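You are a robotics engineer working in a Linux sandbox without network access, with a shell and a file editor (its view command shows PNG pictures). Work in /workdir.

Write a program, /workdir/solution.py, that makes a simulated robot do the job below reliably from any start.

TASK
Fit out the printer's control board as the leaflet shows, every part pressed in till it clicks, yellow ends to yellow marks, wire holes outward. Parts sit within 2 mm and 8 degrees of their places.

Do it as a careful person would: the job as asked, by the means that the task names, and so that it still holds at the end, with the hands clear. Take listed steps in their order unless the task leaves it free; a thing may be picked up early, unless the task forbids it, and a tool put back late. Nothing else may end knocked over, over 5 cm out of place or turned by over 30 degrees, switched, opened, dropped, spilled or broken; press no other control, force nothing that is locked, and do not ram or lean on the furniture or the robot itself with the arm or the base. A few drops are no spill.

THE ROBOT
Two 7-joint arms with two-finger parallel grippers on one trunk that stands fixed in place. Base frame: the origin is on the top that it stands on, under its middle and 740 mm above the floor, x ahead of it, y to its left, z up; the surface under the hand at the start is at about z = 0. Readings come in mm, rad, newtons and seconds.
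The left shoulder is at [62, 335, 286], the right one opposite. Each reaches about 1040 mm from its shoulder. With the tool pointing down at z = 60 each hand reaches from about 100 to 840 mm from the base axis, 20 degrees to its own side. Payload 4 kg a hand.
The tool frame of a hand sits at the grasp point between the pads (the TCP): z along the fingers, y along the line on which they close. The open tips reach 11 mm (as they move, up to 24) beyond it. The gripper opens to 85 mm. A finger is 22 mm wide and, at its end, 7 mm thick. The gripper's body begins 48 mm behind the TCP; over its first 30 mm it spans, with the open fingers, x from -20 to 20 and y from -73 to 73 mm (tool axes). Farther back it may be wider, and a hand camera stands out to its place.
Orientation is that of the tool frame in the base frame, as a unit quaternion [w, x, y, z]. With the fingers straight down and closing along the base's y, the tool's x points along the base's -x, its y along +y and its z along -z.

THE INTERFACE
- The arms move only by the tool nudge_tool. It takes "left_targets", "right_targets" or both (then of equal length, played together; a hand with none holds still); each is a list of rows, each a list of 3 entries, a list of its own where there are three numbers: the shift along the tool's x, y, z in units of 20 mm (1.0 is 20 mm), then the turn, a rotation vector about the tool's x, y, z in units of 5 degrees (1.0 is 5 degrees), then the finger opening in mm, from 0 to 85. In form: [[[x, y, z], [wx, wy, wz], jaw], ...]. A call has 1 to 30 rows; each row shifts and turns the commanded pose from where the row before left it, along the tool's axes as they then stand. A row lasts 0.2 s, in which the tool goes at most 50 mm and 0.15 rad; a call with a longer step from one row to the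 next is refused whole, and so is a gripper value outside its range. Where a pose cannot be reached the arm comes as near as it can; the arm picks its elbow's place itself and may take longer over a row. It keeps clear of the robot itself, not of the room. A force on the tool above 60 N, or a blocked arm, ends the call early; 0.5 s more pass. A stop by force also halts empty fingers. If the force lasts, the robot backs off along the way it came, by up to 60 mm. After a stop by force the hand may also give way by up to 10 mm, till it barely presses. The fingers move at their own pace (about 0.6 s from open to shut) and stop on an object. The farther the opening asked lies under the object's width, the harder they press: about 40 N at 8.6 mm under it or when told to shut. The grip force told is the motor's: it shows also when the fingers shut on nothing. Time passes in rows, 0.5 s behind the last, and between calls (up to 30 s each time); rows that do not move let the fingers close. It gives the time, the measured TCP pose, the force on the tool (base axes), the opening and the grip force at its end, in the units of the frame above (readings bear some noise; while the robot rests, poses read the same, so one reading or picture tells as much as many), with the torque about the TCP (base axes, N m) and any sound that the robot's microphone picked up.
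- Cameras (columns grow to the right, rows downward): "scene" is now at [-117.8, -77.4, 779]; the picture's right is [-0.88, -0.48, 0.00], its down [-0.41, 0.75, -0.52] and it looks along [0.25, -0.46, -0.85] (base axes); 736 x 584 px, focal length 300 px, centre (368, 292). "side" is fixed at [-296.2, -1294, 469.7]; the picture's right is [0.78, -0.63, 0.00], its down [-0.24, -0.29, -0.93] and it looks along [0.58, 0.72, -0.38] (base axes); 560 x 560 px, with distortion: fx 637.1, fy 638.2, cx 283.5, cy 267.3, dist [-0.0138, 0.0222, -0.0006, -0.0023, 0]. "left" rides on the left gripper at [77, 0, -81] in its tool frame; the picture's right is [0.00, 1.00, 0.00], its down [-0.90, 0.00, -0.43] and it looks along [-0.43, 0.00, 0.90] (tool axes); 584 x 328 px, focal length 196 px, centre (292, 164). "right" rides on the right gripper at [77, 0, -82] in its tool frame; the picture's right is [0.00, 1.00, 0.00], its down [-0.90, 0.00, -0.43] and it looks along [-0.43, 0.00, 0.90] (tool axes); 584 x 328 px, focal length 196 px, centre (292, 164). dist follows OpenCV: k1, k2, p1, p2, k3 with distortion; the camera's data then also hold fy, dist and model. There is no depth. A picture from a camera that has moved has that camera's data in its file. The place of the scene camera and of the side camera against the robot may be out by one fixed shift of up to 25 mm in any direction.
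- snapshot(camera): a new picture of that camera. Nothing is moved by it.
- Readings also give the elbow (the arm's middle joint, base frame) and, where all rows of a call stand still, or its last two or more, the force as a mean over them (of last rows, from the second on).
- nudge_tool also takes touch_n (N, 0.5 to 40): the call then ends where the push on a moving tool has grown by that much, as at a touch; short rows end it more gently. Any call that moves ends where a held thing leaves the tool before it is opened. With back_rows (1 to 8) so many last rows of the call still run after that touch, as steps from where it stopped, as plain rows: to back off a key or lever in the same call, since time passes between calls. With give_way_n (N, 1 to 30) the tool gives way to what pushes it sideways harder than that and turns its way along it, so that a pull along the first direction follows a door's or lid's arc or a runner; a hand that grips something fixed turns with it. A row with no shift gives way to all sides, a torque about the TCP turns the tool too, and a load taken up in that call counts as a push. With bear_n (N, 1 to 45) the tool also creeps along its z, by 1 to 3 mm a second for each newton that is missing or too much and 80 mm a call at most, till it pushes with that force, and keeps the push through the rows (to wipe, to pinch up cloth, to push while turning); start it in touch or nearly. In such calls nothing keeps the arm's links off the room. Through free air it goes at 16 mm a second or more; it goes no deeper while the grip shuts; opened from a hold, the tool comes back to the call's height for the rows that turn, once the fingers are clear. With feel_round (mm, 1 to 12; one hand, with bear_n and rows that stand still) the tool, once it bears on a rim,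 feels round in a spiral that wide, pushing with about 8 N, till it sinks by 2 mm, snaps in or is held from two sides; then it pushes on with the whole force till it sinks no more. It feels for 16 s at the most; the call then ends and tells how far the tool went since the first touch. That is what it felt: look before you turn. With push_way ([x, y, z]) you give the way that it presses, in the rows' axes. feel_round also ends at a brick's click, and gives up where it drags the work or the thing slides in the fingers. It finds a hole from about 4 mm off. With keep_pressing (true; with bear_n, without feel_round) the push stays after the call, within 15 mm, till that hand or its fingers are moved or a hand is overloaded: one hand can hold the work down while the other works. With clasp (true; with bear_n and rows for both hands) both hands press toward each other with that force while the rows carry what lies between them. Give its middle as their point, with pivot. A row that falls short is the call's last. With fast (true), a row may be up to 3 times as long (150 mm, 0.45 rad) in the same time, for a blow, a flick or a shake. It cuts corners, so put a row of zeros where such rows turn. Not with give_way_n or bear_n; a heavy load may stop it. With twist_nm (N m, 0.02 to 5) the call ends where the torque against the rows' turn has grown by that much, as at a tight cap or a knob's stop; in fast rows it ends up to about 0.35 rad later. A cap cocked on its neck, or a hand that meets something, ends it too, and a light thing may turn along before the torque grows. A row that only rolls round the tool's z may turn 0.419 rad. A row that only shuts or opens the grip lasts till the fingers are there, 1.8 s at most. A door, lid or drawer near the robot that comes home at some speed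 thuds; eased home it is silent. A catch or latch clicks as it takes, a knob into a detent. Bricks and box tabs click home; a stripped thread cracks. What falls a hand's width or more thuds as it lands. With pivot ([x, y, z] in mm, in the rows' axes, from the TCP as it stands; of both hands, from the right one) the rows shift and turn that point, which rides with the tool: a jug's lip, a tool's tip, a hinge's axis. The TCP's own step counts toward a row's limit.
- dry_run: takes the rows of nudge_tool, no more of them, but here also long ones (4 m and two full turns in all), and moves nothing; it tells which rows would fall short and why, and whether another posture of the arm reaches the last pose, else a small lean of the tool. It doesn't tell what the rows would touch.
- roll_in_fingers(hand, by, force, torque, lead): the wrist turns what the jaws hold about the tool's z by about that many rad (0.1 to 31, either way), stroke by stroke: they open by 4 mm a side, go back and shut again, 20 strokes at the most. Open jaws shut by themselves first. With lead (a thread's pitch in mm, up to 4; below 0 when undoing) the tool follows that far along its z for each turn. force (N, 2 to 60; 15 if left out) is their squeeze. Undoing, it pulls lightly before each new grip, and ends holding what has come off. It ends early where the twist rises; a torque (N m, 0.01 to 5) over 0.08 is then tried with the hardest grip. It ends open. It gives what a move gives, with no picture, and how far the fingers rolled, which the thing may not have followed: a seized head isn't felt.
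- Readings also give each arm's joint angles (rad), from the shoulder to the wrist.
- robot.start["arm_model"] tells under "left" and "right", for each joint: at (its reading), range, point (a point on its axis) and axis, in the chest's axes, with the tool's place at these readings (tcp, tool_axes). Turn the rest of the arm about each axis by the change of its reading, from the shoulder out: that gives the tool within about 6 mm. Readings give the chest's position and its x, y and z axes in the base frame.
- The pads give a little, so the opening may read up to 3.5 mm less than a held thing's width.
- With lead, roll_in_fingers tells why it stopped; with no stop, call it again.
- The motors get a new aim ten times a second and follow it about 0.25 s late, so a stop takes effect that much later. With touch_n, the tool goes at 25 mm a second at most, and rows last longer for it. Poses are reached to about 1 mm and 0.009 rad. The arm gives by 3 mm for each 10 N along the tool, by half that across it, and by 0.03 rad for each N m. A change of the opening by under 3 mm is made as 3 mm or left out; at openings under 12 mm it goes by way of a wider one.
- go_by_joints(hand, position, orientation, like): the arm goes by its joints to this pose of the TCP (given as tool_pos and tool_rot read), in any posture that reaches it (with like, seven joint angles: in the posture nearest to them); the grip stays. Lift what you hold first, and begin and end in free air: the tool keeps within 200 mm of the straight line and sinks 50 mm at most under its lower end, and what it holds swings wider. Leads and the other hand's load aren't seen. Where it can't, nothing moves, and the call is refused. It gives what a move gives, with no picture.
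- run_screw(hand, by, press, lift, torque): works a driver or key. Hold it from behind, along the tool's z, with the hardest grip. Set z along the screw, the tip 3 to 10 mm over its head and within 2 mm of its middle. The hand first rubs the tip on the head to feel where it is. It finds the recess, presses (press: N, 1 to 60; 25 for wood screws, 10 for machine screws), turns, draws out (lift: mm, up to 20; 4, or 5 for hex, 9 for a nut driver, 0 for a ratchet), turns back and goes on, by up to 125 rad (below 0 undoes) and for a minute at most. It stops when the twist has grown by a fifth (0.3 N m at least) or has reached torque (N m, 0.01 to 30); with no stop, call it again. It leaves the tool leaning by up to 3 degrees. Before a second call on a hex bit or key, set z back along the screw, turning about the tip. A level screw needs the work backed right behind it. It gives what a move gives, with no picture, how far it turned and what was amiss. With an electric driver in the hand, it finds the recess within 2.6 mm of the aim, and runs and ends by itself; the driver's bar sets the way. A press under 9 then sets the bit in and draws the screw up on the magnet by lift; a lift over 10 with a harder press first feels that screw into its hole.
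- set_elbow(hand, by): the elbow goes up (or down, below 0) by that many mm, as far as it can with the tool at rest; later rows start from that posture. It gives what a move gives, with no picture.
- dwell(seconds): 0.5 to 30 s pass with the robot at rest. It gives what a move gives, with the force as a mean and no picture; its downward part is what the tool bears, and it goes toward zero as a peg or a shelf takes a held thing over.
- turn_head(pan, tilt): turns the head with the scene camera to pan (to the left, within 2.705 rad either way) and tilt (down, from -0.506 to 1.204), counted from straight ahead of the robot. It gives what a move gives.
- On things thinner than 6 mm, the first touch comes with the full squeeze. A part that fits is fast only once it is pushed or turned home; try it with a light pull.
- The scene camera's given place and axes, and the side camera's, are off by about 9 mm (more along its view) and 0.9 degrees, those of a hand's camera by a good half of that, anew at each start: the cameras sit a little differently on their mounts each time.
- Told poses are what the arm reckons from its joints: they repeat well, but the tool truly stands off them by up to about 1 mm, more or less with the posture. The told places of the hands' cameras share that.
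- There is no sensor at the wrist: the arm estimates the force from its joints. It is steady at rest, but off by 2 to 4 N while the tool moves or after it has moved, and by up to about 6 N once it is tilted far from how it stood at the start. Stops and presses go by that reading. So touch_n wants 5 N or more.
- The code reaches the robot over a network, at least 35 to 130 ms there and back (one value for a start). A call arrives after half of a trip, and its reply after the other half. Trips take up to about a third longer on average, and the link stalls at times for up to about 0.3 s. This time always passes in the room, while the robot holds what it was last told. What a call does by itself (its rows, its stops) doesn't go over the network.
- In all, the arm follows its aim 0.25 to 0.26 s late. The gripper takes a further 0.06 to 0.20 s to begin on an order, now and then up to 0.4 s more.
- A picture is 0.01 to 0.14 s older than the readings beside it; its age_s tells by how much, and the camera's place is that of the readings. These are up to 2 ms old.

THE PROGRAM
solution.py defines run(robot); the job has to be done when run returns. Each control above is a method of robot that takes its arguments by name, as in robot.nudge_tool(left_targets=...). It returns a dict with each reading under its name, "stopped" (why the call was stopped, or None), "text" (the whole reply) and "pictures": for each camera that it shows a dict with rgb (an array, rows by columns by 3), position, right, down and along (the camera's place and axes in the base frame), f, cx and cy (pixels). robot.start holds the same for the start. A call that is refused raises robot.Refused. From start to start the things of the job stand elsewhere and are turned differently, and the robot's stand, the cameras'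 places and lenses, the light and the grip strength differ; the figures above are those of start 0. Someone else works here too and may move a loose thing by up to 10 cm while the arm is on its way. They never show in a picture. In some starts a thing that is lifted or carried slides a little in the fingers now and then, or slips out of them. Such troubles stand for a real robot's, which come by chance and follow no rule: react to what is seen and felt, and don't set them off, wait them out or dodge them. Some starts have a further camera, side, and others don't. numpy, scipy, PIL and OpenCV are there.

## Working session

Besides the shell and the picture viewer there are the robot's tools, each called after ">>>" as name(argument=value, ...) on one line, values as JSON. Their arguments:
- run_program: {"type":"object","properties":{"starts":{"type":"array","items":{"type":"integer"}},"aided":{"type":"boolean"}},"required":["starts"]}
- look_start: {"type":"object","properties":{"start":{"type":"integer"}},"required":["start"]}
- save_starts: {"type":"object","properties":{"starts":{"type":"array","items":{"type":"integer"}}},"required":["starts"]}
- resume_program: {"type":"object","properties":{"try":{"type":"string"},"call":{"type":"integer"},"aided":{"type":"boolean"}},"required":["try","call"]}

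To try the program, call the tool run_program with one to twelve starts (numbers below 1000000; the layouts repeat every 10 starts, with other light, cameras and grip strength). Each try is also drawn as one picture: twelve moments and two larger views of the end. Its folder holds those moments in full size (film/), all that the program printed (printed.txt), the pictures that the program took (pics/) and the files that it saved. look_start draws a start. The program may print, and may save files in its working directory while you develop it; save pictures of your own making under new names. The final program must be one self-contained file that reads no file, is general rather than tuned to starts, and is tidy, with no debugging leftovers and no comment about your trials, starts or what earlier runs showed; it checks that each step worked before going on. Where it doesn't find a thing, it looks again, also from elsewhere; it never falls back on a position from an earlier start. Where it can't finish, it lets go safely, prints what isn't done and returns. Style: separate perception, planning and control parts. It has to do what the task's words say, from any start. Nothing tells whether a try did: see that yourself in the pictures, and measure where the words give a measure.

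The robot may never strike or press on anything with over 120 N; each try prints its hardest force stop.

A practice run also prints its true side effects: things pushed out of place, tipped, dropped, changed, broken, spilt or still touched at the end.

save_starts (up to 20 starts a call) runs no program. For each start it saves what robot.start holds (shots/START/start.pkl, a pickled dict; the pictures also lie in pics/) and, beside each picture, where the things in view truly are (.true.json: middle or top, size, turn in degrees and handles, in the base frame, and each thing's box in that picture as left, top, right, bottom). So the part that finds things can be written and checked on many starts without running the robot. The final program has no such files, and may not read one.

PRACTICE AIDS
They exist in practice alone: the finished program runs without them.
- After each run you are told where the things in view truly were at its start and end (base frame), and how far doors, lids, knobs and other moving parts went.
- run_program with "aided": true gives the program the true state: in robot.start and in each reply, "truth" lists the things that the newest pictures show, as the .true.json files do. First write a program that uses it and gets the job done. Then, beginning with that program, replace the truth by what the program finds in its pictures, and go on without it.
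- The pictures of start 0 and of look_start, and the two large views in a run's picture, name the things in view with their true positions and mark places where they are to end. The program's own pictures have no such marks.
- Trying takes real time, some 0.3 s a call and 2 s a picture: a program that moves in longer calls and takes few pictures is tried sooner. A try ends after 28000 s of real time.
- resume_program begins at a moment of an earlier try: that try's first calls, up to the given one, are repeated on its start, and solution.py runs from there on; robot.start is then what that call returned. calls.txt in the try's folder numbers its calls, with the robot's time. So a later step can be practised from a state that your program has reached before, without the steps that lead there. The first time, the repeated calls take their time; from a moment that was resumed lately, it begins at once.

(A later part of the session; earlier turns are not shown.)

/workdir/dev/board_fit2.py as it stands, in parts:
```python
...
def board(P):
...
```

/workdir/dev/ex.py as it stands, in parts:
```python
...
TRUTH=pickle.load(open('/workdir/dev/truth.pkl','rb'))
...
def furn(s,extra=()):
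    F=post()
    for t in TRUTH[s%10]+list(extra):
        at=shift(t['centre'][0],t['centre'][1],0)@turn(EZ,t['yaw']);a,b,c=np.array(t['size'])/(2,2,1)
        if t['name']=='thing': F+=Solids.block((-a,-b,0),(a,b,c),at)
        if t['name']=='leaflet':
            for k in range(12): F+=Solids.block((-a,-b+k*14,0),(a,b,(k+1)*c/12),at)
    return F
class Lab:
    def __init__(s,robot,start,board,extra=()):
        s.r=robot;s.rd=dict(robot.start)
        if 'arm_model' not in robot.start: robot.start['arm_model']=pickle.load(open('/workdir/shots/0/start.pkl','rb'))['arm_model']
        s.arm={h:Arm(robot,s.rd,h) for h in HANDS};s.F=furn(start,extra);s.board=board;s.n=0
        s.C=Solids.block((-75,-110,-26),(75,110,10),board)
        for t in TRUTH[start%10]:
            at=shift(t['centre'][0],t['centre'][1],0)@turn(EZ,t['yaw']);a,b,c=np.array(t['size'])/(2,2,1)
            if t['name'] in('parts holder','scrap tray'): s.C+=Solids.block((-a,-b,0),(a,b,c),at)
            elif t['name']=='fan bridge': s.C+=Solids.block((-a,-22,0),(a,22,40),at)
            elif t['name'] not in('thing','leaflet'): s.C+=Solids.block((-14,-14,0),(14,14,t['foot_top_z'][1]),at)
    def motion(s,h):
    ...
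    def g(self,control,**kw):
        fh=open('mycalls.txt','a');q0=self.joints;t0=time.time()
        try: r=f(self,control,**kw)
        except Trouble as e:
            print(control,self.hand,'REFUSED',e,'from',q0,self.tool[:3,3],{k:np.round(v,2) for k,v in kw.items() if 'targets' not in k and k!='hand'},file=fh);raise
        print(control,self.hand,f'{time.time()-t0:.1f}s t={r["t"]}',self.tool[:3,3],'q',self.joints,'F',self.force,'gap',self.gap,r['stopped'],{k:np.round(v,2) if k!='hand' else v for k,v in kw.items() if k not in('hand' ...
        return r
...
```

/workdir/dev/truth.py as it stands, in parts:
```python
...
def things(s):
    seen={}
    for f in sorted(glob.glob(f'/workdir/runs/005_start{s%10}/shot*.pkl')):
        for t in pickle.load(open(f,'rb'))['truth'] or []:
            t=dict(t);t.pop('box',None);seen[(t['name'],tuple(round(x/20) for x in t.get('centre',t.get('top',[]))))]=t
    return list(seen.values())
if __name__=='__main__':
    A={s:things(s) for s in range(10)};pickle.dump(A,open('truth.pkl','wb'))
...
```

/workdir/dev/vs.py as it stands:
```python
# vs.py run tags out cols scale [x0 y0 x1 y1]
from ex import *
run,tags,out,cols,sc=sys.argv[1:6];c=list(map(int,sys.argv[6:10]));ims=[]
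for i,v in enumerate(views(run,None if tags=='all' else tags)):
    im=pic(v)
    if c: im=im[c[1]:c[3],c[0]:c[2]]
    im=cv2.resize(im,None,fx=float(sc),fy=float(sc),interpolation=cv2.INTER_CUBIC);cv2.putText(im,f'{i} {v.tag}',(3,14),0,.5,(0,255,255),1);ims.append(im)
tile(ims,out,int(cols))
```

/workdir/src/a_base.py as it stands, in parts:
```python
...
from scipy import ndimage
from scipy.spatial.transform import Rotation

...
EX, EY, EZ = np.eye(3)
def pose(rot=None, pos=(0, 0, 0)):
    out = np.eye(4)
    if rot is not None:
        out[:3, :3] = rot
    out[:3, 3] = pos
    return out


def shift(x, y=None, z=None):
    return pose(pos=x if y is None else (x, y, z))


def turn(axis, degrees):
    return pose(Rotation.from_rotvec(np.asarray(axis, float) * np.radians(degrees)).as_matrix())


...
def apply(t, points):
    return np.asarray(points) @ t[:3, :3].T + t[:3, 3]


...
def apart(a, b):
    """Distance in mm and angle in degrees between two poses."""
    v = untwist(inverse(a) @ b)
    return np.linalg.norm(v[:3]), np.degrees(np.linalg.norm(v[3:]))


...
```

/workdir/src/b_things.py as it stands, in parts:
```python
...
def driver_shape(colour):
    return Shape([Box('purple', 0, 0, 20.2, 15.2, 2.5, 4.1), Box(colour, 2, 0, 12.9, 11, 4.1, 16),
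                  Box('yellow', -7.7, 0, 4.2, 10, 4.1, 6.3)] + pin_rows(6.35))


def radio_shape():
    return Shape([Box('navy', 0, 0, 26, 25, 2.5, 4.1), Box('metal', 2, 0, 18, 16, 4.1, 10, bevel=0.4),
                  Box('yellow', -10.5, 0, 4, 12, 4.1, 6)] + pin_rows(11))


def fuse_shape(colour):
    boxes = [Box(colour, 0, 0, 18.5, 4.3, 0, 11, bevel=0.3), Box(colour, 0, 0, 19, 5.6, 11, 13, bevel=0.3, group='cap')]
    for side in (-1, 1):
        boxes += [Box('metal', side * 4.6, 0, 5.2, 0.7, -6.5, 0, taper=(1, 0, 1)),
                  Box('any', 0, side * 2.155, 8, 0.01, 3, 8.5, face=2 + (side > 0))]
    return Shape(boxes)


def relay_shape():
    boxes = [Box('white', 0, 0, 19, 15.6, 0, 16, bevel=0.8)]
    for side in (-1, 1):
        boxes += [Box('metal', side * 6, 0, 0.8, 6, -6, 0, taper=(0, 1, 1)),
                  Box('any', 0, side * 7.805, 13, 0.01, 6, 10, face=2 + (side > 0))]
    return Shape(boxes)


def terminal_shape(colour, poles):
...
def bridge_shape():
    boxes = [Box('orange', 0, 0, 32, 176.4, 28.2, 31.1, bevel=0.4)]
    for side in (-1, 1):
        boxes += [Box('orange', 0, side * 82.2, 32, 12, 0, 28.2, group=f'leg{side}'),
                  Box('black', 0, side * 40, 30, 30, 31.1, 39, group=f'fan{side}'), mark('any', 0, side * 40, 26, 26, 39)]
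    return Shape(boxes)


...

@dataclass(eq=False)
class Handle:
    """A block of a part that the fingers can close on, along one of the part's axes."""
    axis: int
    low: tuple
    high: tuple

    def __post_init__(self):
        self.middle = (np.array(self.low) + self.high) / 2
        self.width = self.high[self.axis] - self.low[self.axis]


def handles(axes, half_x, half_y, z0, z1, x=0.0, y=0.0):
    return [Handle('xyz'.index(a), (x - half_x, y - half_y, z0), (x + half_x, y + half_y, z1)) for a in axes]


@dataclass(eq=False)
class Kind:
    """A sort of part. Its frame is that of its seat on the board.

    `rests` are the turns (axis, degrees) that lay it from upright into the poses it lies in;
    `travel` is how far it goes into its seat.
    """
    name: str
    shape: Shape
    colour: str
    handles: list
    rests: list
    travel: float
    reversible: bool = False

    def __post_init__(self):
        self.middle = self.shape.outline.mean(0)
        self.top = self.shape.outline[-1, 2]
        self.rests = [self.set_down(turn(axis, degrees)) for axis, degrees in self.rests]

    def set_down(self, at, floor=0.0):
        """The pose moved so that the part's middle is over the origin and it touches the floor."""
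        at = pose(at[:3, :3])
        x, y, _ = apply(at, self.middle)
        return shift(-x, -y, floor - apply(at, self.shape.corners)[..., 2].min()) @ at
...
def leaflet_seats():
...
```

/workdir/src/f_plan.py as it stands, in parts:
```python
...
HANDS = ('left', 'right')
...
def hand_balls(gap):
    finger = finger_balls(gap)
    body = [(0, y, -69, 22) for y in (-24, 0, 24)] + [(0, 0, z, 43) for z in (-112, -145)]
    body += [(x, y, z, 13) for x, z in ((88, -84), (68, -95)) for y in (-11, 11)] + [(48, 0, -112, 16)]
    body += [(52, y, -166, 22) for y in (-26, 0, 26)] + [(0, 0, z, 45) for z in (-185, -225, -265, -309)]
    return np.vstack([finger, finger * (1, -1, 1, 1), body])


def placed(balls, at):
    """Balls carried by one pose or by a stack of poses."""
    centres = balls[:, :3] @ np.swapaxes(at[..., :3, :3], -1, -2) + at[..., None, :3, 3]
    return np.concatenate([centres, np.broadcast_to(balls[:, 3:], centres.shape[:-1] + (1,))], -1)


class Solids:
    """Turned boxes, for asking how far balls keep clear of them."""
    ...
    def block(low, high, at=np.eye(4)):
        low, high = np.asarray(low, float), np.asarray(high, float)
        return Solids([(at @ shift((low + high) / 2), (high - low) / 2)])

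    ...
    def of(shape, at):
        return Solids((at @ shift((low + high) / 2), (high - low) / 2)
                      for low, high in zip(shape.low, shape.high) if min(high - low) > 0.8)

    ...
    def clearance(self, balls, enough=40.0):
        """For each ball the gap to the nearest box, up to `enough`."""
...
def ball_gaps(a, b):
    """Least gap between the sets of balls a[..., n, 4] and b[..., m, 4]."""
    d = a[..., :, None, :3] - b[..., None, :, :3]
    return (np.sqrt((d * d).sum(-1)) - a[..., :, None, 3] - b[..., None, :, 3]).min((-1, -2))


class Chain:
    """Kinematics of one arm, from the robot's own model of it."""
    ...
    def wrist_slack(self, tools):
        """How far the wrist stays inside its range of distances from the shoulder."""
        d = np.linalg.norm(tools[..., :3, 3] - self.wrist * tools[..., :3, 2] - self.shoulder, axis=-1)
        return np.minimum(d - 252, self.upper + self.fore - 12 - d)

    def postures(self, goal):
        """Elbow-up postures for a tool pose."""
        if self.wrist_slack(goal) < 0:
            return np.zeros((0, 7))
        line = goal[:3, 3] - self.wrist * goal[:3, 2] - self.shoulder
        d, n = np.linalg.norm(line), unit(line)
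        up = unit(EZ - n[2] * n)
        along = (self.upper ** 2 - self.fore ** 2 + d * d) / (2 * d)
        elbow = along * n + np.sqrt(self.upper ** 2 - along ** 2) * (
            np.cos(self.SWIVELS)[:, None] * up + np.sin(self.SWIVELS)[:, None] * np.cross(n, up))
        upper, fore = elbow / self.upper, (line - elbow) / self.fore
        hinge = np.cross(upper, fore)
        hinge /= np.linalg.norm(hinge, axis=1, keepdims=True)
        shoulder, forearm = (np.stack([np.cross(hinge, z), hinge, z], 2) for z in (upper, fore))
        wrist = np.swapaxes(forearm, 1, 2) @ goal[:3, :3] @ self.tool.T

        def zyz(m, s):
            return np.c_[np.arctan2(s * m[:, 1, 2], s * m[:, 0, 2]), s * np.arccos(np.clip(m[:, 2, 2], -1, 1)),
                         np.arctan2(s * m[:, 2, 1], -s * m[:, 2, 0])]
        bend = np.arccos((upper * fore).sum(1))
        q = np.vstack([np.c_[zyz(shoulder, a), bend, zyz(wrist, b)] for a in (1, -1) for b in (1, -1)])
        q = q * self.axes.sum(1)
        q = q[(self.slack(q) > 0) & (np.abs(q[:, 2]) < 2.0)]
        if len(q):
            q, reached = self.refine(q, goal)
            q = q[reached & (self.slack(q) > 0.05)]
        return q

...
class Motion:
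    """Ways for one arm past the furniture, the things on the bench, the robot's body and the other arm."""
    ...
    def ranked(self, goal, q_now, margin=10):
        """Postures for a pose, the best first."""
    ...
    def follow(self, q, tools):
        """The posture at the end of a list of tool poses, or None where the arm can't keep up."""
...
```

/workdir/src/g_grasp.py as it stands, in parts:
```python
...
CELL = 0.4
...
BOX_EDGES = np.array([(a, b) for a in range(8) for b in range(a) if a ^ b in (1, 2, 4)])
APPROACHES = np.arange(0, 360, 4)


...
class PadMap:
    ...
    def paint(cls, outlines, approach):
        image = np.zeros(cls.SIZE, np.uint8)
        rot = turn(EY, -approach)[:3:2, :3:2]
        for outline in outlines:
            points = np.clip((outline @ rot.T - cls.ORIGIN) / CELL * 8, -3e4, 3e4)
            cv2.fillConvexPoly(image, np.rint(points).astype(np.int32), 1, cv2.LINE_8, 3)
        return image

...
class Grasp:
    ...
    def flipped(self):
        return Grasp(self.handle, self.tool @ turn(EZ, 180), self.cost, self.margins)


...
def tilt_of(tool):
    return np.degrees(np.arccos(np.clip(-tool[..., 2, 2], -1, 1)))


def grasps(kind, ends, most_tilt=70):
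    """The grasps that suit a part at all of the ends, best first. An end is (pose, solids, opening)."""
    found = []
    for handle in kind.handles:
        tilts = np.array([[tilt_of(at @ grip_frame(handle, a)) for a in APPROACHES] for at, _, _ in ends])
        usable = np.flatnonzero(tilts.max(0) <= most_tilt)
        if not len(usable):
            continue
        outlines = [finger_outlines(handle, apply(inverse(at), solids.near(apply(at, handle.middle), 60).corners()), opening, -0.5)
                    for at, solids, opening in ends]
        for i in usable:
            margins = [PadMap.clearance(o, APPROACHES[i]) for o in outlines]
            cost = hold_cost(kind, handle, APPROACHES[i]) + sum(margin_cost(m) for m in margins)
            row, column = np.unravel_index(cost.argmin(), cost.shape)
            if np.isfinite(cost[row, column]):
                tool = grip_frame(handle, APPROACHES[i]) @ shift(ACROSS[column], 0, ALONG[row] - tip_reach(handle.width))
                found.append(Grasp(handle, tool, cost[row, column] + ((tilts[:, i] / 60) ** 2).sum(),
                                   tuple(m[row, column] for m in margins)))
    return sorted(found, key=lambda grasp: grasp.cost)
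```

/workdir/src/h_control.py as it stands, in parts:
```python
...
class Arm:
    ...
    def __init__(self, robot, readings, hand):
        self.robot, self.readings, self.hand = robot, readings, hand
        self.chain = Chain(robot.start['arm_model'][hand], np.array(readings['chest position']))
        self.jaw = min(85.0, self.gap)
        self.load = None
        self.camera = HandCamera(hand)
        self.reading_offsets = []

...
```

>>> run_program(starts=[0])

```text
start 0: the program ran to its end; ended at 203 s after 163 calls; force stops 1, the hardest at 72 N; side effects: none; picture: runs/010_start0/film.png
truly, at the start (base frame, mm): stepper driver middle [417.0, -192.0, 7.0], turned 49.0 degrees; stepper driver middle [424.0, -365.0, 7.0], turned 24.0 degrees; stepper driver middle [408.0, -408.0, 11.0], turned 83.0 degrees; stepper driver middle [322.0, -328.0, 11.0], turned 50.0 degrees; extruder driver middle [333.0, -113.0, 7.0], turned -85.0 degrees; blade fuse middle [375.0, -690.0, 3.0], turned 108.0 degrees; blade fuse middle [358.0, -499.0, 3.0], turned -17.0 degrees; blade fuse middle [181.0, -902.0, 3.0], turned -89.0 degrees; wide terminal block middle [367.0, -305.0, 7.0], turned -101.0 degrees; wide terminal block middle [89.0, -889.0, 7.0], turned 110.0 degrees; narrow terminal block middle [114.0, -608.0, 6.0], turned 147.0 degrees; narrow terminal block middle [346.0, -608.0, 6.0], turned 30.0 degrees; plug-in relay middle [92.0, -133.0, 8.0], turned -164.0 degrees; radio module middle [45.0, -510.0, 8.0], turned 140.0 degrees; fan bridge middle [383.0, -822.0, 16.0], turned -95.0 degrees; parts holder middle [220.0, -720.0, 7.0], turned -90.0 degrees
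truly, at the end (base frame, mm): stepper driver middle [417.0, -192.0, 7.0], turned 49.0 degrees; stepper driver middle [424.0, -365.0, 7.0], turned 24.0 degrees; stepper driver middle [408.0, -408.0, 11.0], turned 83.0 degrees; stepper driver middle [322.0, -328.0, 11.0], turned 50.0 degrees; extruder driver middle [333.0, -113.0, 7.0], turned -85.0 degrees; blade fuse middle [375.0, -690.0, 3.0], turned 108.0 degrees; blade fuse middle [358.0, -499.0, 3.0], turned -17.0 degrees; blade fuse middle [181.0, -902.0, 3.0], turned -89.0 degrees; wide terminal block middle [367.0, -305.0, 7.0], turned -101.0 degrees; wide terminal block middle [89.0, -889.0, 7.0], turned 110.0 degrees; narrow terminal block middle [114.0, -608.0, 6.0], turned 147.0 degrees; narrow terminal block middle [197.0, -542.0, 39.0], turned -92.0 degrees; plug-in relay middle [92.0, -133.0, 8.0], turned -164.0 degrees; radio module middle [45.0, -510.0, 8.0], turned 140.0 degrees; fan bridge middle [383.0, -822.0, 16.0], turned -95.0 degrees; parts holder middle [220.0, -720.0, 7.0], turned -90.0 degrees
13  0.04 -0.18] gap 14.0 40.1 None []
board [-0.55 -0.84  0.16 -0.19  0.11 -0.02]
board [-0.56 -0.67  0.22 -0.12  0.03 -0.02]
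narrow probe (0, 0) -> [-0.12  0.15 -3.5 ] F [-1.6 -0.4  1.4] None []
narrow probe (0.6, 0) -> [ 0.4   0.13 -2.27] F [-1.4  1.1  5.4] None []
narrow probe (-0.6, 0) -> [-0.54 -0.21 -2.22] F [ 1.1 -0.1  1.7] None []
narrow probe (0, 0.6) -> [ 0.18  0.5  -2.62] F [0.3 0.  0.8] None []
narrow probe (0, -0.6) -> [ 0.1  -0.51 -1.72] F [ 1.6 -0.2  1.6] None []
narrow probe (1.3, 0) -> [ 0.91 -0.32 -1.2 ] F [ 0.7 -0.1  4.9] None []
narrow probe (-1.3, 0) -> [-0.5  -0.61 -1.62] F [2.2 0.7 3.2] None []
narrow probe (0, 1.3) -> [-0.24  1.41 -1.29] F [1.5 0.6 1.8] None []
narrow probe (0, -1.3) -> [-0.16 -0.11 -3.81] F [-0.1  2.1  1.5] None []
narrow push 0 [-0.27 -0.49  7.59 -0.18 -0.23 -0.2 ] F [ 0.5  0.5 -0.6] []
narrow push 1 [-0.37 -0.49  6.59 -0.18 -0.23 -0.2 ] F [-0.4  0.5 -0.4] []
narrow push 2 [-0.24 -0.36  6.12 -0.11 -0.3  -0.24] F [-1.2 -0.2 -0.8] []
narrow push 3 [-0.14  0.14  4.52 -0.11 -0.3  -0.24] F [ 0.1 -0.4 -0.1] []
narrow push 4 [-0.17  0.12  4.59 -0.18 -0.23 -0.2 ] F [ 0.  -0.4 -0.5] []
narrow push 5 [-0.13  0.24  3.52 -0.11 -0.3  -0.24] F [-0.8 -0.5  0. ] []
narrow push 6 [ 0.07  0.44  2.52 -0.11 -0.3  -0.24] F [-0.3 -0.7  0.9] []
narrow push 7 [-0.21  0.35  1.72 -0.11 -0.16 -0.15] F [-3.1  1.2  1. ] []
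narrow push 8 [-0.07  0.37  0.94 -0.04 -0.23 -0.19] F [-2.5  0.7  3.1] []
narrow push 9 [-0.06  0.32  0.91  0.14 -0.14 -0.04] F [-2.8  0.6  3.3] []
narrow push 10 [-0.02  0.37  0.87  0.29 -0.21 -0.08] F [-2.8  0.5  5.5] []
narrow push 11 [ 0.    0.35  0.87  0.54 -0.32 -0.06] F [-1.5  1.5  8.2] []
narrow push 12 [ 0.03  0.35  0.77  0.54 -0.19  0.03] F [-3.1  0.5 10.6] []
narrow push 13 [-0.01  0.3   0.73  0.72 -0.37  0.01] F [-1.2  0.6 13.3] []
narrow push 14 [-0.26  0.33  0.58  0.83 -0.34  0.12] F [-1.3  0.5 15.7] []
narrow push 15 [-0.27  0.35  0.49  0.88 -0.39  0.19] F [-1.4  0.3 18. ] []
narrow push 16 [-0.27  0.29  0.35  1.01 -0.39  0.19] F [-1.6  0.4 20.4] []
narrow push 17 [ 0.03  0.49 -0.55  1.01 -0.44 -0.03] F [-0.3  0.5 21.2] []
narrow push 18 [-0.02  0.52 -0.51  1.12 -0.41  0.08] F [-0.3  0.4 23.4] []
narrow push 19 [-0.02  0.42 -0.61  1.12 -0.41  0.08] F [-0.5  0.4 26. ] []
narrow push 20 [-0.03  0.48 -0.54  1.3  -0.46  0.15] F [-0.8  0.5 28.4] []
narrow push 21 [ 0.08  0.49 -0.62  1.35 -0.41  0.08] F [-1.   0.5 30.9] []
opened pos [ 196.9 -563.8   52.1] F [-1.1  0.5  2. ] M [0.03 0.   0.01] gap 18.9 0.0 None []
```

```bash
cd /workdir/runs/010_start0; head -14 printed.txt | cut -c1-200; grep -v "None {" mycalls.txt | cut -c1-300; grep -B2 -A1 "limit" mycalls.txt | cut -c1-250; cat calls.txt | grep -v "nudge_tool$\|snapshot$\|joints$" | head; cd ../../dev; python3 vs.py 010 narrow_hover,narrow_at,narrow_closed,narrow_lift,narrow_above,narrow_near,narrow_in,narrow_done n1.png 4 2 202 100 382 260
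```

```text
located [1648, 2319, 2420, 2508] [ 333.87 -113.12    6.52] [   6.65 -136.43 -111.05]
no grasp extr
located [786, 786, 2019, 2065] [ 357.99 -498.77    2.71] [ 58.92 -81.34 -82.52]
no grasp fuse
located [757, 844, 975, 1594] [ 346.33 -608.66    5.62] [-56.17 -92.36  91.49]
narrow grasp 0 1.6751568031239894 (np.float32(4.0), np.float32(4.0)) 28.406474129964835 64.0 cam z 55.152184351368334
at grasp pos [ 331.3 -613.    26.7] F [-2.2 -1.5  8.3] M [0.12 0.16 0.05] gap 21.3 0.0 stopped in row 1 (right hand): the force on the tool passed its limit at 72 N (the readings are from after the st
closed pos [ 331.4 -611.8   26.9] F [-5.   2.1  7.2] M [ 0.11  0.07 -0.11] gap 14.3 40.1 None []
lifted pos [ 331.1 -612.    85.1] F [-0.7 -0.4  0.1] M [ 0.13  0.04 -0.18] gap 14.0 40.1 None []
board [-0.55 -0.84  0.16 -0.19  0.11 -0.02]
board [-0.56 -0.67  0.22 -0.12  0.03 -0.02]
narrow probe (0, 0) -> [-0.12  0.15 -3.5 ] F [-1.6 -0.4  1.4] None []
narrow probe (0.6, 0) -> [ 0.4   0.13 -2.27] F [-1.4  1.1  5.4] None []
narrow probe (-0.6, 0) -> [-0.54 -0.21 -2.22] F [ 1.1 -0.1  1.7] None []
nudge_tool right 0.5s t=109.1 [ 331.3 -613.    26.7] q [-1.21  0.73 -0.02  2.11 -0.99  0.58 -0.49] F [-2.2 -1.5  8.3] gap 21.3 stopped in row 1 (right hand): the force on the tool passed its limit at 72 N (the readings are from after the stop); the commanded pose is now the measured one {}
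nudge_tool right 0.6s t=106.9 [ 333.4 -615.4   26.7] q [-1.2   0.73 -0.03  2.1  -0.99  0.56 -0.49] F [-13.3  -0.6  34.9] gap 26.9 None {}
nudge_tool right 0.7s t=108.3 [ 331.9 -612.1   25.5] q [-1.22  0.73 -0.04  2.11 -1.    0.56 -0.48] F [-21.5   3.4  52.2] gap 24.8 None {}
nudge_tool right 0.5s t=109.1 [ 331.3 -613.    26.7] q [-1.21  0.73 -0.02  2.11 -0.99  0.58 -0.49] F [-2.2 -1.5  8.3] gap 21.3 stopped in row 1 (right hand): the force on the tool passed its limit at 72 N (the readings are from after the stop); the c
nudge_tool right 0.8s t=110.5 [ 331.4 -611.8   26.9] q [-1.21  0.73 -0.03  2.11 -0.99  0.58 -0.49] F [-5.   2.1  7.2] gap 14.3 None {}
```

View /workdir/pics/n1.png

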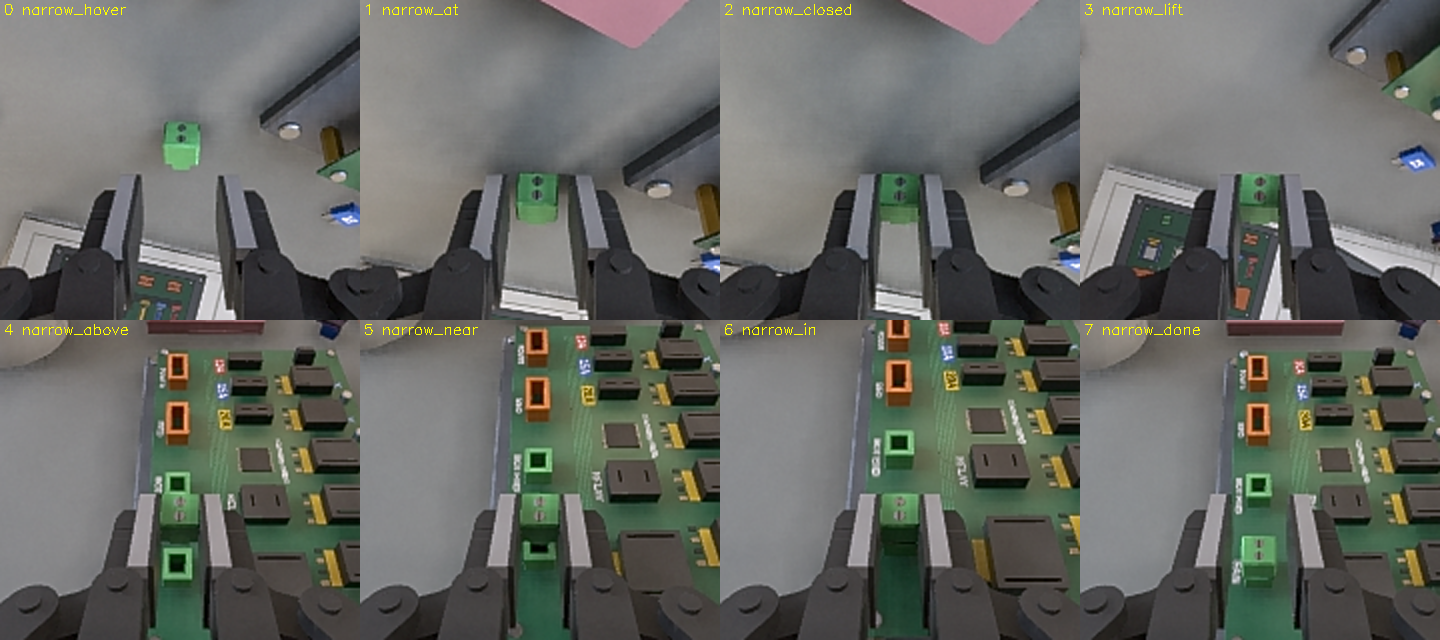

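```bash
cd /workdir; python3 - <<'EOF'
p='/workdir/src/b_things.py';s=open(p).read()
a=s.index('@dataclass(eq=False)\nclass Kind:');b=s.index('@dataclass(eq=False)\nclass Seat:')
s=s[:a]+'''@dataclass(eq=False)
class Kind:
    """A sort of part. Its frame is that of its seat on the board; `travel` is how far it goes into it."""
    name: str
    shape: Shape
    colour: str
    handles: list
    travel: float
    reversible: bool = False

    def __post_init__(self):
        shape = self.shape
        self.middle, self.top = shape.outline.mean(0), shape.outline[-1, 2]
        volumes = np.prod(shape.high - shape.low, axis=1)
        self.weight_at = volumes @ (shape.low + shape.high) / 2 / volumes.sum()
        points = np.vstack([corners if hull is None else hull for corners, hull, volume
                            in zip(shape.corners, shape.hulls, volumes) if volume > 1.5])
        self.hull = points[ConvexHull(points).vertices]
        self.rests, self.steady_rests = [], []
        for down in np.unique(ConvexHull(self.hull).equations[:, :3].round(3), axis=0):
            rest = self.set_down(pose(Rotation.align_vectors([-EZ], [down])[0].as_matrix()))
            steadiness = self._tipping_angle(rest)
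            if steadiness > 6 and all(rest[2, :3] @ other[2, :3] < 0.996 for other in self.rests):
                self.rests.append(rest)
                self.steady_rests += [rest] * (steadiness > 20)

    def _tipping_angle(self, rest):
        points, weight = apply(rest, self.hull), apply(rest, self.weight_at)
        foot = cv2.convexHull(points[points[:, 2] < 0.1, :2].astype(np.float32))
        return float(np.degrees(np.arctan2(cv2.pointPolygonTest(foot, weight[:2].tolist(), True), weight[2])))

    def set_down(self, at):
        """The pose moved so that the part's middle is over the origin and it touches z = 0."""
        at = pose(at[:3, :3])
        x, y, _ = apply(at, self.middle)
        return shift(-x, -y, -apply(at, self.hull)[:, 2].min()) @ at

    def balls(self):
        """The part as a few balls, in its own frame."""
        half = self.shape.outline[-1] - self.middle
        count = int(np.ceil(half[1] / 16))
        ys = (2 * np.arange(count) + 1 - count) * half[1] / count
        return np.array([(*(self.middle + y * EY), np.linalg.norm(half / (1, count, 1))) for y in ys])


def driver_kind(name, colour):
    return Kind(name, driver_shape(colour), colour, handles('xy', 6.45, 5.5, 4.1, 16, x=2) + handles('xy', 10.1, 7.6, 0, 4.1), 6)


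def fuse_kind(name, colour):
    return Kind(name, fuse_shape(colour), colour, handles('x', 9.4, 2.15, 0, 13) + handles('y', 9.25, 2.5, 0, 13), 6.5, True)


def terminal_kind(name, colour, poles):
    return Kind(name, terminal_shape(colour, poles), colour, handles('xy', 6.8, 2.54 * poles + 1.05, 0, 14), 8)


STEPPER = driver_kind('stepper driver', 'navy')
EXTRUDER = driver_kind('extruder driver', 'gold')
FUSE_20, FUSE_15, FUSE_10 = fuse_kind('20 A fuse', 'yellow'), fuse_kind('15 A fuse', 'blue'), fuse_kind('10 A fuse', 'red')
RELAY = Kind('relay', relay_shape(), 'white', handles('xy', 9.5, 7.8, 0, 16), 6, True)
RADIO = Kind('radio module', radio_shape(), 'navy', handles('xy', 9, 8, 4.1, 10, x=2) + handles('xy', 13, 12.5, 0, 4.1), 6)
NARROW = terminal_kind('narrow terminal block', 'green', 2)
WIDE = terminal_kind('wide terminal block', 'orange', 4)
BRIDGE = Kind('fan bridge', bridge_shape(), 'orange',
              handles('x', 16, 14, 28.2, 31.1) + handles('y', 16, 6, 0, 28, y=82.2) + handles('y', 16, 6, 0, 28, y=-82.2), 9, True)
KINDS = (STEPPER, EXTRUDER, FUSE_20, FUSE_15, FUSE_10, RELAY, RADIO, NARROW, WIDE, BRIDGE)


'''+s[b:]
open(p,'w').write(s)
p='/workdir/src/a_base.py';s=open(p).read()
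s=s.replace("from scipy.spatial.transform","from scipy.spatial import ConvexHull\nfrom scipy.spatial.transform")
open(p,'w').write(s)
p='/workdir/src/g_grasp.py';s=open(p).read()
s=s.replace("points = np.clip((outline @ rot.T - cls.ORIGIN) / CELL * 8, -3e4, 3e4)","points = (outline @ rot.T - cls.ORIGIN) / CELL * 8")
open(p,'w').write(s)
EOF
cd dev; python3 - <<'EOF'
from load import *
for k in KINDS[1:]:
    print(k.name,k.weight_at,[(r[2,:3].round(2).tolist(),round(k._tipping_angle(r))) for r in k.rests],len(k.balls()))
EOF
```

```text
extruder driver [ 1.04 -0.    7.54] [([0.88, 0.0, -0.48], 28), ([0.0, 0.98, -0.17], 34), ([0.0, 0.0, 1.0], 26), ([-0.0, 0.0, -1.0], 33), ([0.0, -0.98, -0.17], 34), ([-0.99, 0.0, -0.14], 29)] 1
20 A fuse [ 0.   -0.    6.35] [([1.0, 0.0, 0.02], 13), ([0.0, 1.0, 0.06], 67), ([-0.0, 0.0, -1.0], 21), ([0.0, -1.0, 0.06], 67), ([-1.0, 0.0, 0.02], 13)] 1
15 A fuse [ 0.   -0.    6.35] [([1.0, 0.0, 0.02], 13), ([0.0, 1.0, 0.06], 67), ([-0.0, 0.0, -1.0], 21), ([0.0, -1.0, 0.06], 67), ([-1.0, 0.0, 0.02], 13)] 1
10 A fuse [ 0.   -0.    6.35] [([1.0, 0.0, 0.02], 13), ([0.0, 1.0, 0.06], 67), ([-0.0, 0.0, -1.0], 21), ([0.0, -1.0, 0.06], 67), ([-1.0, 0.0, 0.02], 13)] 1
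relay [0.   0.   7.87] [([1.0, 0.0, 0.0], 36), ([0.0, 1.0, 0.0], 42), ([0.0, 0.0, 1.0], 8), ([-0.0, 0.0, -1.0], 41), ([0.0, -1.0, 0.0], 42), ([-1.0, 0.0, 0.0], 36)] 1
radio module [ 0.78 -0.    5.16] [([0.91, 0.0, 0.41], 13), ([0.0, 0.0, 1.0], 37), ([-0.0, 0.0, -1.0], 57), ([-0.91, 0.0, 0.41], 12)] 1
narrow terminal block [-0.   -0.    5.27] [([1.0, 0.0, 0.0], 34), ([0.0, 1.0, 0.0], 37), ([0.0, 0.0, 1.0], 10), ([-0.0, 0.0, -1.0], 32), ([0.0, -1.0, 0.0], 37), ([-1.0, 0.0, 0.0], 34)] 1
wide terminal block [-0.    0.    4.94] [([1.0, 0.0, 0.0], 32), ([0.0, 1.0, 0.0], 21), ([0.0, 0.0, 1.0], 11), ([-0.0, 0.0, -1.0], 34), ([0.0, -1.0, 0.0], 21), ([-1.0, 0.0, 0.0], 32)] 1
fan bridge [ 0.    0.   24.68] [([1.0, 0.0, 0.0], 21), ([0.0, 0.0, 1.0], 33), ([-0.0, 0.0, -1.0], 46), ([-1.0, 0.0, 0.0], 21)] 6
```

```bash
cd /workdir; cat > src/g_moves.py <<'EOF'


# ======================================================================================
# Planning: moves that take a part from where it lies to its seat
# ======================================================================================

PICK_OPENING, RELEASE_OPENING = 6.0, 2.5
EXTRA_MOVE = 3.0
YAWS = np.array([turn(EZ, a) for a in range(0, 360, 15)])


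@dataclass(eq=False)
class Part:
    kind: Kind
    pose: np.ndarray
    seat: Seat = None
    doubt: float = 6.0

    @property
    def centre(self):
        return apply(self.pose, self.kind.middle)

    def solids(self):
        shape = self.kind.shape
        if self.seat or self.kind is BRIDGE:
            return Solids.of(shape, self.pose)
        return Solids.block(shape.outline[0] - self.doubt, shape.outline[-1] + self.doubt, self.pose)


@dataclass
class Bench:
    """All that is known of the bench: tall furniture, low fixtures, the board, the parts and bare spots."""
    furniture: Solids = field(default_factory=Solids)
    fixtures: Solids = field(default_factory=Solids)
    board: np.ndarray = None
    parts: list = field(default_factory=list)
    spots: np.ndarray = None

    def clutter(self, without=None):
        solids = self.fixtures + (Solids() if self.board is None else Solids.of(BOARD, self.board))
        return Solids(solids.items + [item for part in self.parts if part is not without for item in part.solids().items])


@dataclass
class Move:
    """One pick and place: the part goes from `start` to `end`, into the seat if one is given."""
    hand: str
    grasp: Grasp
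    start: np.ndarray
    end: np.ndarray
    cost: float
    seat: Seat = None
    opening: float = PICK_OPENING


def bench_top(at):
    """The top near a pose. The finger tips may come closer to it than to other things."""
    return Solids.block((-160, -160, -30), (160, 160, -1.1), shift(at[0, 3], at[1, 3], 0))


def hover_over(tools):
    return shift(0, 0, 10) @ tools @ shift(0, 0, -26)


def body_balls(gap):
    balls = hand_balls(gap)
    return balls[balls[:, 3] > 0]


def clears_top(tool, gap):
    balls = placed(body_balls(gap), tool)
    return (balls[:, 2] - balls[:, 3]).min() > 4


def both_ways(found):
    return [grasp for one in found for grasp in (one, one.flipped())]


@functools.lru_cache(maxsize=None)
def turnovers(kind, first, second):
    """Grasps that take a part from one of its rests to another, on the open bench."""
    rests = kind.steady_rests[first], kind.steady_rests[second]
    found = grasps(kind, [(rest, bench_top(rest), PICK_OPENING) for rest in rests])
    return [g for g in both_ways(found) if all(clears_top(rest @ g.tool, g.handle.width + 12) for rest in rests)]


class MovePlanner:
    """Finds the next move of one part: into its seat, or to a spot where it can be taken better."""

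    def __init__(self, bench, motions, part, seat, shunned=()):
        self.bench, self.motions, self.part, self.seat, self.kind = bench, motions, part, seat, part.kind
        self.clutter = bench.clutter(without=part)
        self.shunned = shunned
        self.goals = [bench.board @ seat.pose @ turn(EZ, a) for a in (0, 180)[:1 + self.kind.reversible]]

    def strain(self, hand, tools, gap):
        """For tool poses, a cost that grows as the hand gets cramped; infinite where it doesn't fit."""
        motion, out = self.motions[hand], np.full(len(tools), np.inf)
        slack = np.minimum(motion.chain.wrist_slack(tools), motion.chain.wrist_slack(hover_over(tools)))
        keep = np.flatnonzero(slack > 0)
        if len(keep):
            body = body_balls(gap)
            balls = np.concatenate([placed(body, tools[keep]), placed(body[body[:, 3] > 10], hover_over(tools[keep]))], 1)
            low = np.minimum(self.clutter.clearance(balls, 12).min(1), (balls[..., 2] - balls[..., 3]).min(1))
            tall = np.minimum(self.bench.furniture.clearance(balls).min(1), ball_gaps(balls, motion.other))
            tall = np.minimum(tall, ball_gaps(balls, motion.chain.column))
            cost = sum(np.maximum(1 - room / ample, 0) ** 2 for room, ample in ((low, 8), (tall, 35), (slack[keep], 30)))
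            out[keep] = np.where((low > 1.5) & (tall > 7), 2 * cost, np.inf)
        return out

    def reaches(self, hand, tool):
        motion = self.motions[hand]
        return all(len(motion.ranked(at, np.zeros(7))) for at in (tool, hover_over(tool)))

    def _rate(self, hand, found, at, opening):
        tools = np.array([at @ grasp.tool for grasp in found]).reshape(-1, 4, 4)
        widths = np.array([grasp.handle.width for grasp in found])
        costs = np.zeros(len(found))
        for width in set(widths):
            costs[widths == width] = self.strain(hand, tools[widths == width], width + 2 * opening)
        for other_hand, tool in self.shunned:
            if other_hand == hand:
                costs += [3.0 * (apart(tool, t)[0] < 15 and apart(tool, t)[1] < 12) for t in tools]
        return costs

    def _options(self, found, ends, hands=HANDS, count=5):
        """The best few (cost, hand, grasp) that fit at all the ends (pose, opening)."""
        rated = []
        for hand in hands:
            costs = np.array([grasp.cost for grasp in found]) + sum(self._rate(hand, found, *end) for end in ends)
            rated += [(cost, hand, grasp) for cost, grasp in zip(costs, found) if np.isfinite(cost)]
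        rated.sort(key=lambda option: option[0])
        usable = (o for o in rated if all(self.reaches(o[1], at @ o[2].tool) for at, _ in ends))
        return list(itertools.islice(usable, count))

    def _here(self, opening):
        return self.part.pose, self.clutter + bench_top(self.part.pose), opening

    def _direct(self, opening):
        moves = []
        for goal in self.goals:
            found = both_ways(grasps(self.kind, [self._here(opening), (goal, self.clutter, RELEASE_OPENING)], seating=True))
            for cost, hand, grasp in self._options(found, [(self.part.pose, opening), (goal, RELEASE_OPENING)], count=1):
                moves.append(Move(hand, grasp, self.part.pose, goal, cost, self.seat, opening))
        return min(moves, key=lambda move: move.cost, default=None)

    @functools.cached_property
    def _onward(self):
        """For each steady rest the best ways on from it: (cost to the end, hand, grasp)."""
        rests = self.kind.steady_rests
        ways = [[] for _ in rests]
        for rest, out in zip(rests, ways):
            for goal in self.goals:
                found = grasps(self.kind, [(rest, bench_top(rest), PICK_OPENING), (goal, self.clutter, RELEASE_OPENING)], seating=True)
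                found = [g for g in both_ways(found) if clears_top(rest @ g.tool, g.handle.width + 12)]
                for hand in HANDS:
                    out += self._options(found, [(goal, RELEASE_OPENING)], [hand], 3)
        finish = [min(out, key=lambda way: way[0], default=None) for out in ways]
        for first, second in itertools.product(range(len(rests)), repeat=2):
            if finish[second]:
                cost, hand, _ = finish[second]
                ways[first] += [(cost + EXTRA_MOVE + g.cost, hand, g) for g in turnovers(self.kind, first, second)[:3]]
        return [sorted(out, key=lambda way: way[0])[:7] for out in ways]

    @functools.cached_property
    def _spots(self):
        spots = np.c_[self.bench.spots, np.zeros((len(self.bench.spots), 2))]
        room = (self.clutter + self.bench.furniture).clearance(spots + (0, 0, 8, 0), 150)
        spots = spots[room > (40 if self.kind is not BRIDGE else 30), :3]
        return spots[np.argsort(np.linalg.norm(spots - self.bench.board[:3, 3], axis=1))]

    def _set_down(self, hand, grasp, rest, ways):
        """The best (cost, pose) for laying the part down so that one of the ways on can follow."""
        spots = self._spots[self.motions[hand].chain.in_range(self._spots)]
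        spots = spots[np.unique(np.geomspace(1, len(spots), 36).astype(int) - 1)] if len(spots) else spots
        poses = np.array([shift(spot) @ YAWS @ rest for spot in spots]).reshape(-1, 4, 4)
        if not len(poses):
            return None
        room = (self.clutter + self.bench.furniture).clearance(placed(self.kind.balls(), poses)).min(1)
        cost = np.where(room > 14, np.linalg.norm(poses[:, :2, 3] - self.bench.board[:2, 3], axis=1) / 800, np.inf)
        cost += self.strain(hand, poses @ grasp.tool, grasp.handle.width + 2 * PICK_OPENING)
        poses, cost = poses[np.isfinite(cost)], cost[np.isfinite(cost)]
        best = None
        for onward, next_hand, next_grasp in ways:
            if best and onward + cost.min() > best[0] - 0.2:
                break
            total = cost + onward + sum(self.strain(next_hand, turned @ next_grasp.tool, next_grasp.handle.width + 12) / 2
                                        for turned in (poses @ shift(-3, -3, 0), poses @ shift(3, 3, 0)))
            for i in np.argsort(total)[:8]:
                if total[i] < (best[0] if best else np.inf) and self.reaches(hand, poses[i] @ grasp.tool) \
                        and self.reaches(next_hand, poses[i] @ next_grasp.tool):
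                    best = total[i], poses[i]
        return best

    def _staged(self, opening, to_beat):
        firsts, best = [], None
        for rest, ways in zip(self.kind.steady_rests, self._onward):
            if ways and EXTRA_MOVE + ways[0][0] < to_beat:
                found = both_ways(grasps(self.kind, [self._here(opening), (rest, bench_top(rest), PICK_OPENING)]))
                found = [g for g in found if clears_top(rest @ g.tool, g.handle.width + 12)]
                for hand in HANDS:
                    firsts += [(EXTRA_MOVE + cost, hand, grasp, rest, ways)
                               for cost, _, grasp in self._options(found, [(self.part.pose, opening)], [hand], 2)]
        for cost, hand, grasp, rest, ways in sorted(firsts, key=lambda first: first[0] + first[4][0][0]):
            if cost + ways[0][0] > (best.cost - 0.6 if best else to_beat):
                break
            place = self._set_down(hand, grasp, rest, ways)
            if place and cost + place[0] < (best.cost if best else to_beat):
                best = Move(hand, grasp, self.part.pose, place[1], cost + place[0], None, opening)
        return best

    def next_move(self):
        for opening in (PICK_OPENING, 2.5):
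            direct = self._direct(opening)
            if direct and direct.cost < EXTRA_MOVE + 1:
                return direct
            move = self._staged(opening, direct.cost if direct else np.inf) or direct
            if move:
                return move
        return None
EOF
python3 - <<'EOF'
p='/workdir/src/g_grasp.py';s=open(p).read()
s=s.replace("def grasps(kind, ends, most_tilt=70):","def grasps(kind, ends, seating=False):").replace("<= most_tilt","<= MOST_TILT").replace("APPROACHES = np.arange(0, 360, 4)","APPROACHES = np.arange(0, 360, 4)\nMOST_TILT = 70")
s=s.replace("""    for handle in kind.handles:
""","""    for handle in kind.handles:
        lever = np.linalg.norm((handle.middle - kind.weight_at)[:2])
        if seating and lever > 20:
            continue
""").replace("cost[row, column] + ((tilts","cost[row, column] + lever / 80 + ((tilts")
open(p,'w').write(s)
p='/workdir/src/f_plan.py';s=open(p).read()
s=s.replace('''    def postures(self, goal):''','''    def in_range(self, points):
        return np.abs(np.linalg.norm(points[:, :2] - self.shoulder[:2], axis=1) - 410) < 290

    def postures(self, goal):''')
open(p,'w').write(s)
EOF
cat > dev/t_moves.py <<'EOF'
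from ex import *
KN={'stepper driver':STEPPER,'extruder driver':EXTRUDER,'plug-in relay':RELAY,'radio module':RADIO,'narrow terminal block':NARROW,'wide terminal block':WIDE,'fan bridge':BRIDGE}
def true_bench(s,rng):
    T=TRUTH[s%10];hs=[t['centre'] for t in T if t['name']=='parts holder'];m=np.median(hs,0) if s%10!=9 else np.array([220,-180,0])
    B=shift(m[0]+25.5,m[1],25.5) if s%10!=0 else shift(245.5,-480,25.5)
    b=Bench(furn(s,[dict(name='thing',centre=[545,-900,83],size=[249,190,165],yaw=90),dict(name='thing',centre=[545,0,83],size=[249,190,165],yaw=90)] if s%10==0 else []),Solids.block((-75,-110,-26),(75,110,-17),B),B)
    fuses=[FUSE_10,FUSE_15,FUSE_20]
    for t in T:
        at=shift(t['centre'][0],t['centre'][1],0)@turn(EZ,t['yaw']);x,y,z=np.array(t['size'])/(2,2,1)
        if t['name'] in('parts holder','scrap tray'): b.fixtures+=Solids.block((-x,-y,0),(x,y,z),at)
        elif t['name'] not in('thing','leaflet'):
            k=KN.get(t['name']) or fuses.pop()
            rs=sorted(k.rests,key=lambda r:abs(np.degrees(np.arccos(r[2,2].clip(-1,1)))-t['tilt'])+abs(apply(r,k.hull)[:,2].max()-t['foot_top_z'][1]+t['foot_top_z'][0])+rng.random())
            yaw=rng.uniform(0,360)
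            if k is BRIDGE:
                y=rs[0][:2,1];yaw=t['yaw']-np.degrees(np.arctan2(y[1],y[0]))+180*rng.integers(2)
            b.parts.append(Part(k,shift(t['centre'][0],t['centre'][1],max(0,t['foot_top_z'][0]))@turn(EZ,yaw)@rs[0],doubt=1.5))
    b.spots=np.array([(x,y) for x in range(0,480,25) for y in range(-950,400,25) if np.hypot(x-60,abs(y)-330)>100])
    return b
if __name__=='__main__':
  st=pickle.load(open('/workdir/shots/0/start.pkl','rb'))
  ch={h:Chain(st['arm_model'][h],np.array(st['chest position'])) for h in HANDS}
  for s in map(int,sys.argv[1:]):
    rng=np.random.default_rng(s);b=true_bench(s,rng)
    M={h:Motion(ch[h],b.furniture,b.clutter(),ch[HANDS[h=='left']].column,40) for h in HANDS}
    for seat in leaflet_seats():
        p=next(p for p in b.parts if p.kind is seat.kind and not p.seat);txt=f'{s} {seat.label:8s} {p.centre.round()} up{p.pose[2,:3].round(1)}';t=time.time()
        for n in range(5):
            m=MovePlanner(b,M,p,seat).next_move()
            if m is None: txt+=' NONE';break
            txt+=f' | {m.hand[0]} h{p.kind.handles.index(m.grasp.handle)} {tilt_of(m.start@m.grasp.tool):.0f}>{tilt_of(m.end@m.grasp.tool):.0f} c{m.cost:.1f}'+('' if m.seat else f' @{m.end[:2,3].round()}');p.pose=m.end
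            if m.seat: break
        p.seat=seat;p.pose=b.board@seat.pose
        print(txt,f'{time.time()-t:.1f}s',flush=True)
EOF
cd dev; export OMP_NUM_THREADS=1 OPENBLAS_NUM_THREADS=1; python3 t_moves.py 0 7
```

```text
0 X        [ 417. -192.    7.] up[ 0.   1.  -0.2] | l h0 64>36 c3.2 0.1s
0 Y        [ 424. -365.    7.] up[ 0.  -1.  -0.2] NONE 2.7s
0 Z1       [ 408. -408.   11.] up[-0.  0. -1.] | r h2 32>48 c9.4 @[ 105. -201.] | l h0 68>32 c3.1 1.5s
0 Z2       [ 322. -328.   11.] up[-0.  0. -1.] | r h2 36>44 c8.6 @[   5. -650.] | r h0 68>32 c3.0 1.3s
0 E        [ 333. -113.    7.] up[ 0.  -1.  -0.2] | r h0 68>32 c3.0 0.1s
0 20A      [ 375. -690.    2.] up[0.  1.  0.1] | r h0 39>48 c4.8 0.7s
0 15A      [ 358. -499.    2.] up[ 0.  -1.   0.1] | r h0 1>1 c9.6 @[ 351. -153.] | l h0 67>20 c4.8 1.2s
0 10A      [ 181. -902.    2.] up[0.  1.  0.1] | r h0 31>56 c5.5 0.6s
0 RELAY    [  92. -133.    8.] up[0. 1. 0.] | l h0 2>2 c5.5 @[ 325. -255.] | l h0 54>36 c1.9 1.6s
0 RADIO    [  45. -510.    8.] up[0. 0. 1.] | r h2 20>20 c0.9 0.4s
0 FAN      [ 114. -608.    6.] up[0. 1. 0.] | r h0 2>2 c5.5 @[ 376. -453.] | l h0 50>40 c1.9 1.3s
0 HOT END  [ 346. -608.    6.] up[0. 1. 0.] | r h0 2>2 c5.5 @[ 376. -478.] | l h0 42>48 c1.8 0.6s
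0 BED      [ 367. -305.    7.] up[1. 0. 0.] | r h1 2>2 c5.6 @[ 376. -522.] | r h1 50>40 c2.0 1.2s
0 POWER    [  89. -889.    7.] up[1. 0. 0.] | r h1 2>2 c5.6 @[ 376. -522.] | r h1 50>40 c2.0 0.7s
0 FANS     [ 383. -822.   16.] up[-1.  0.  0.] | r h1 26>64 c7.0 @[ 125. -600.] | r h0 0>0 c0.7 1.2s
7 X        [106. 161.   7.] up[ 0.  -1.  -0.2] | r h2 4>4 c7.6 @[323. -29.] | l h0 68>32 c3.1 1.6s
7 Y        [398.  41.   7.] up[ 0.  -1.  -0.2] | l h0 68>32 c4.9 0.8s
7 Z1       [ 326. -113.   11.] up[-0.  0. -1.] | l h2 36>44 c10.7 @[  96. -127.] | r h0 36>64 c5.3 2.1s
7 Z2       [ 439. -415.   11.] up[-0.  0. -1.] | r h2 4>4 c12.4 @[ 375. -250.] | l h3 32>50 c8.2 @[ 104. -123.] | l h1 70>28 c3.0 2.7s
7 E        [109.   2.   7.] up[ 0.  -1.  -0.2] | r h0 56>44 c3.9 0.1s
7 20A      [ 299. -465.    2.] up[0.  1.  0.1] | r h0 1>1 c8.8 @[323. -28.] | l h0 67>20 c4.1 1.0s
7 15A      [ 147. -167.    2.] up[0.  1.  0.1] | l h0 3>3 c10.3 @[ 128. -123.] | l h0 55>32 c4.9 1.0s
7 10A      [ 375. -451.    2.] up[ 0.  -1.   0.1] | l h0 55>32 c4.2 0.4s
7 RELAY    [93. 45.  8.] up[0. 1. 0.] | r h0 54>36 c1.9 0.1s
7 RADIO    [ 389. -334.    8.] up[0. 0. 1.] | l h1 12>12 c1.7 0.3s
7 FAN      [329. 102.   6.] up[ 0. -1.  0.] | r h0 22>68 c2.2 0.1s
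7 HOT END  [ 355. -174.    6.] up[ 0. -1.  0.] | l h0 2>2 c6.0 @[ 103. -149.] | l h0 70>20 c2.2 0.8s
7 BED      [ 395. -123.    7.] up[1. 0. 0.] | l h1 2>2 c5.6 @[ 128. -123.] | l h1 50>40 c2.0 0.9s
7 POWER    [ 105. -210.    7.] up[-1.  0.  0.] | l h1 50>40 c2.0 0.1s
7 FANS     [  43. -482.   16.] up[-1.  0.  0.] | r h2 34>56 c7.0 @[ 100. -150.] | l h0 0>0 c0.7 0.8s
```

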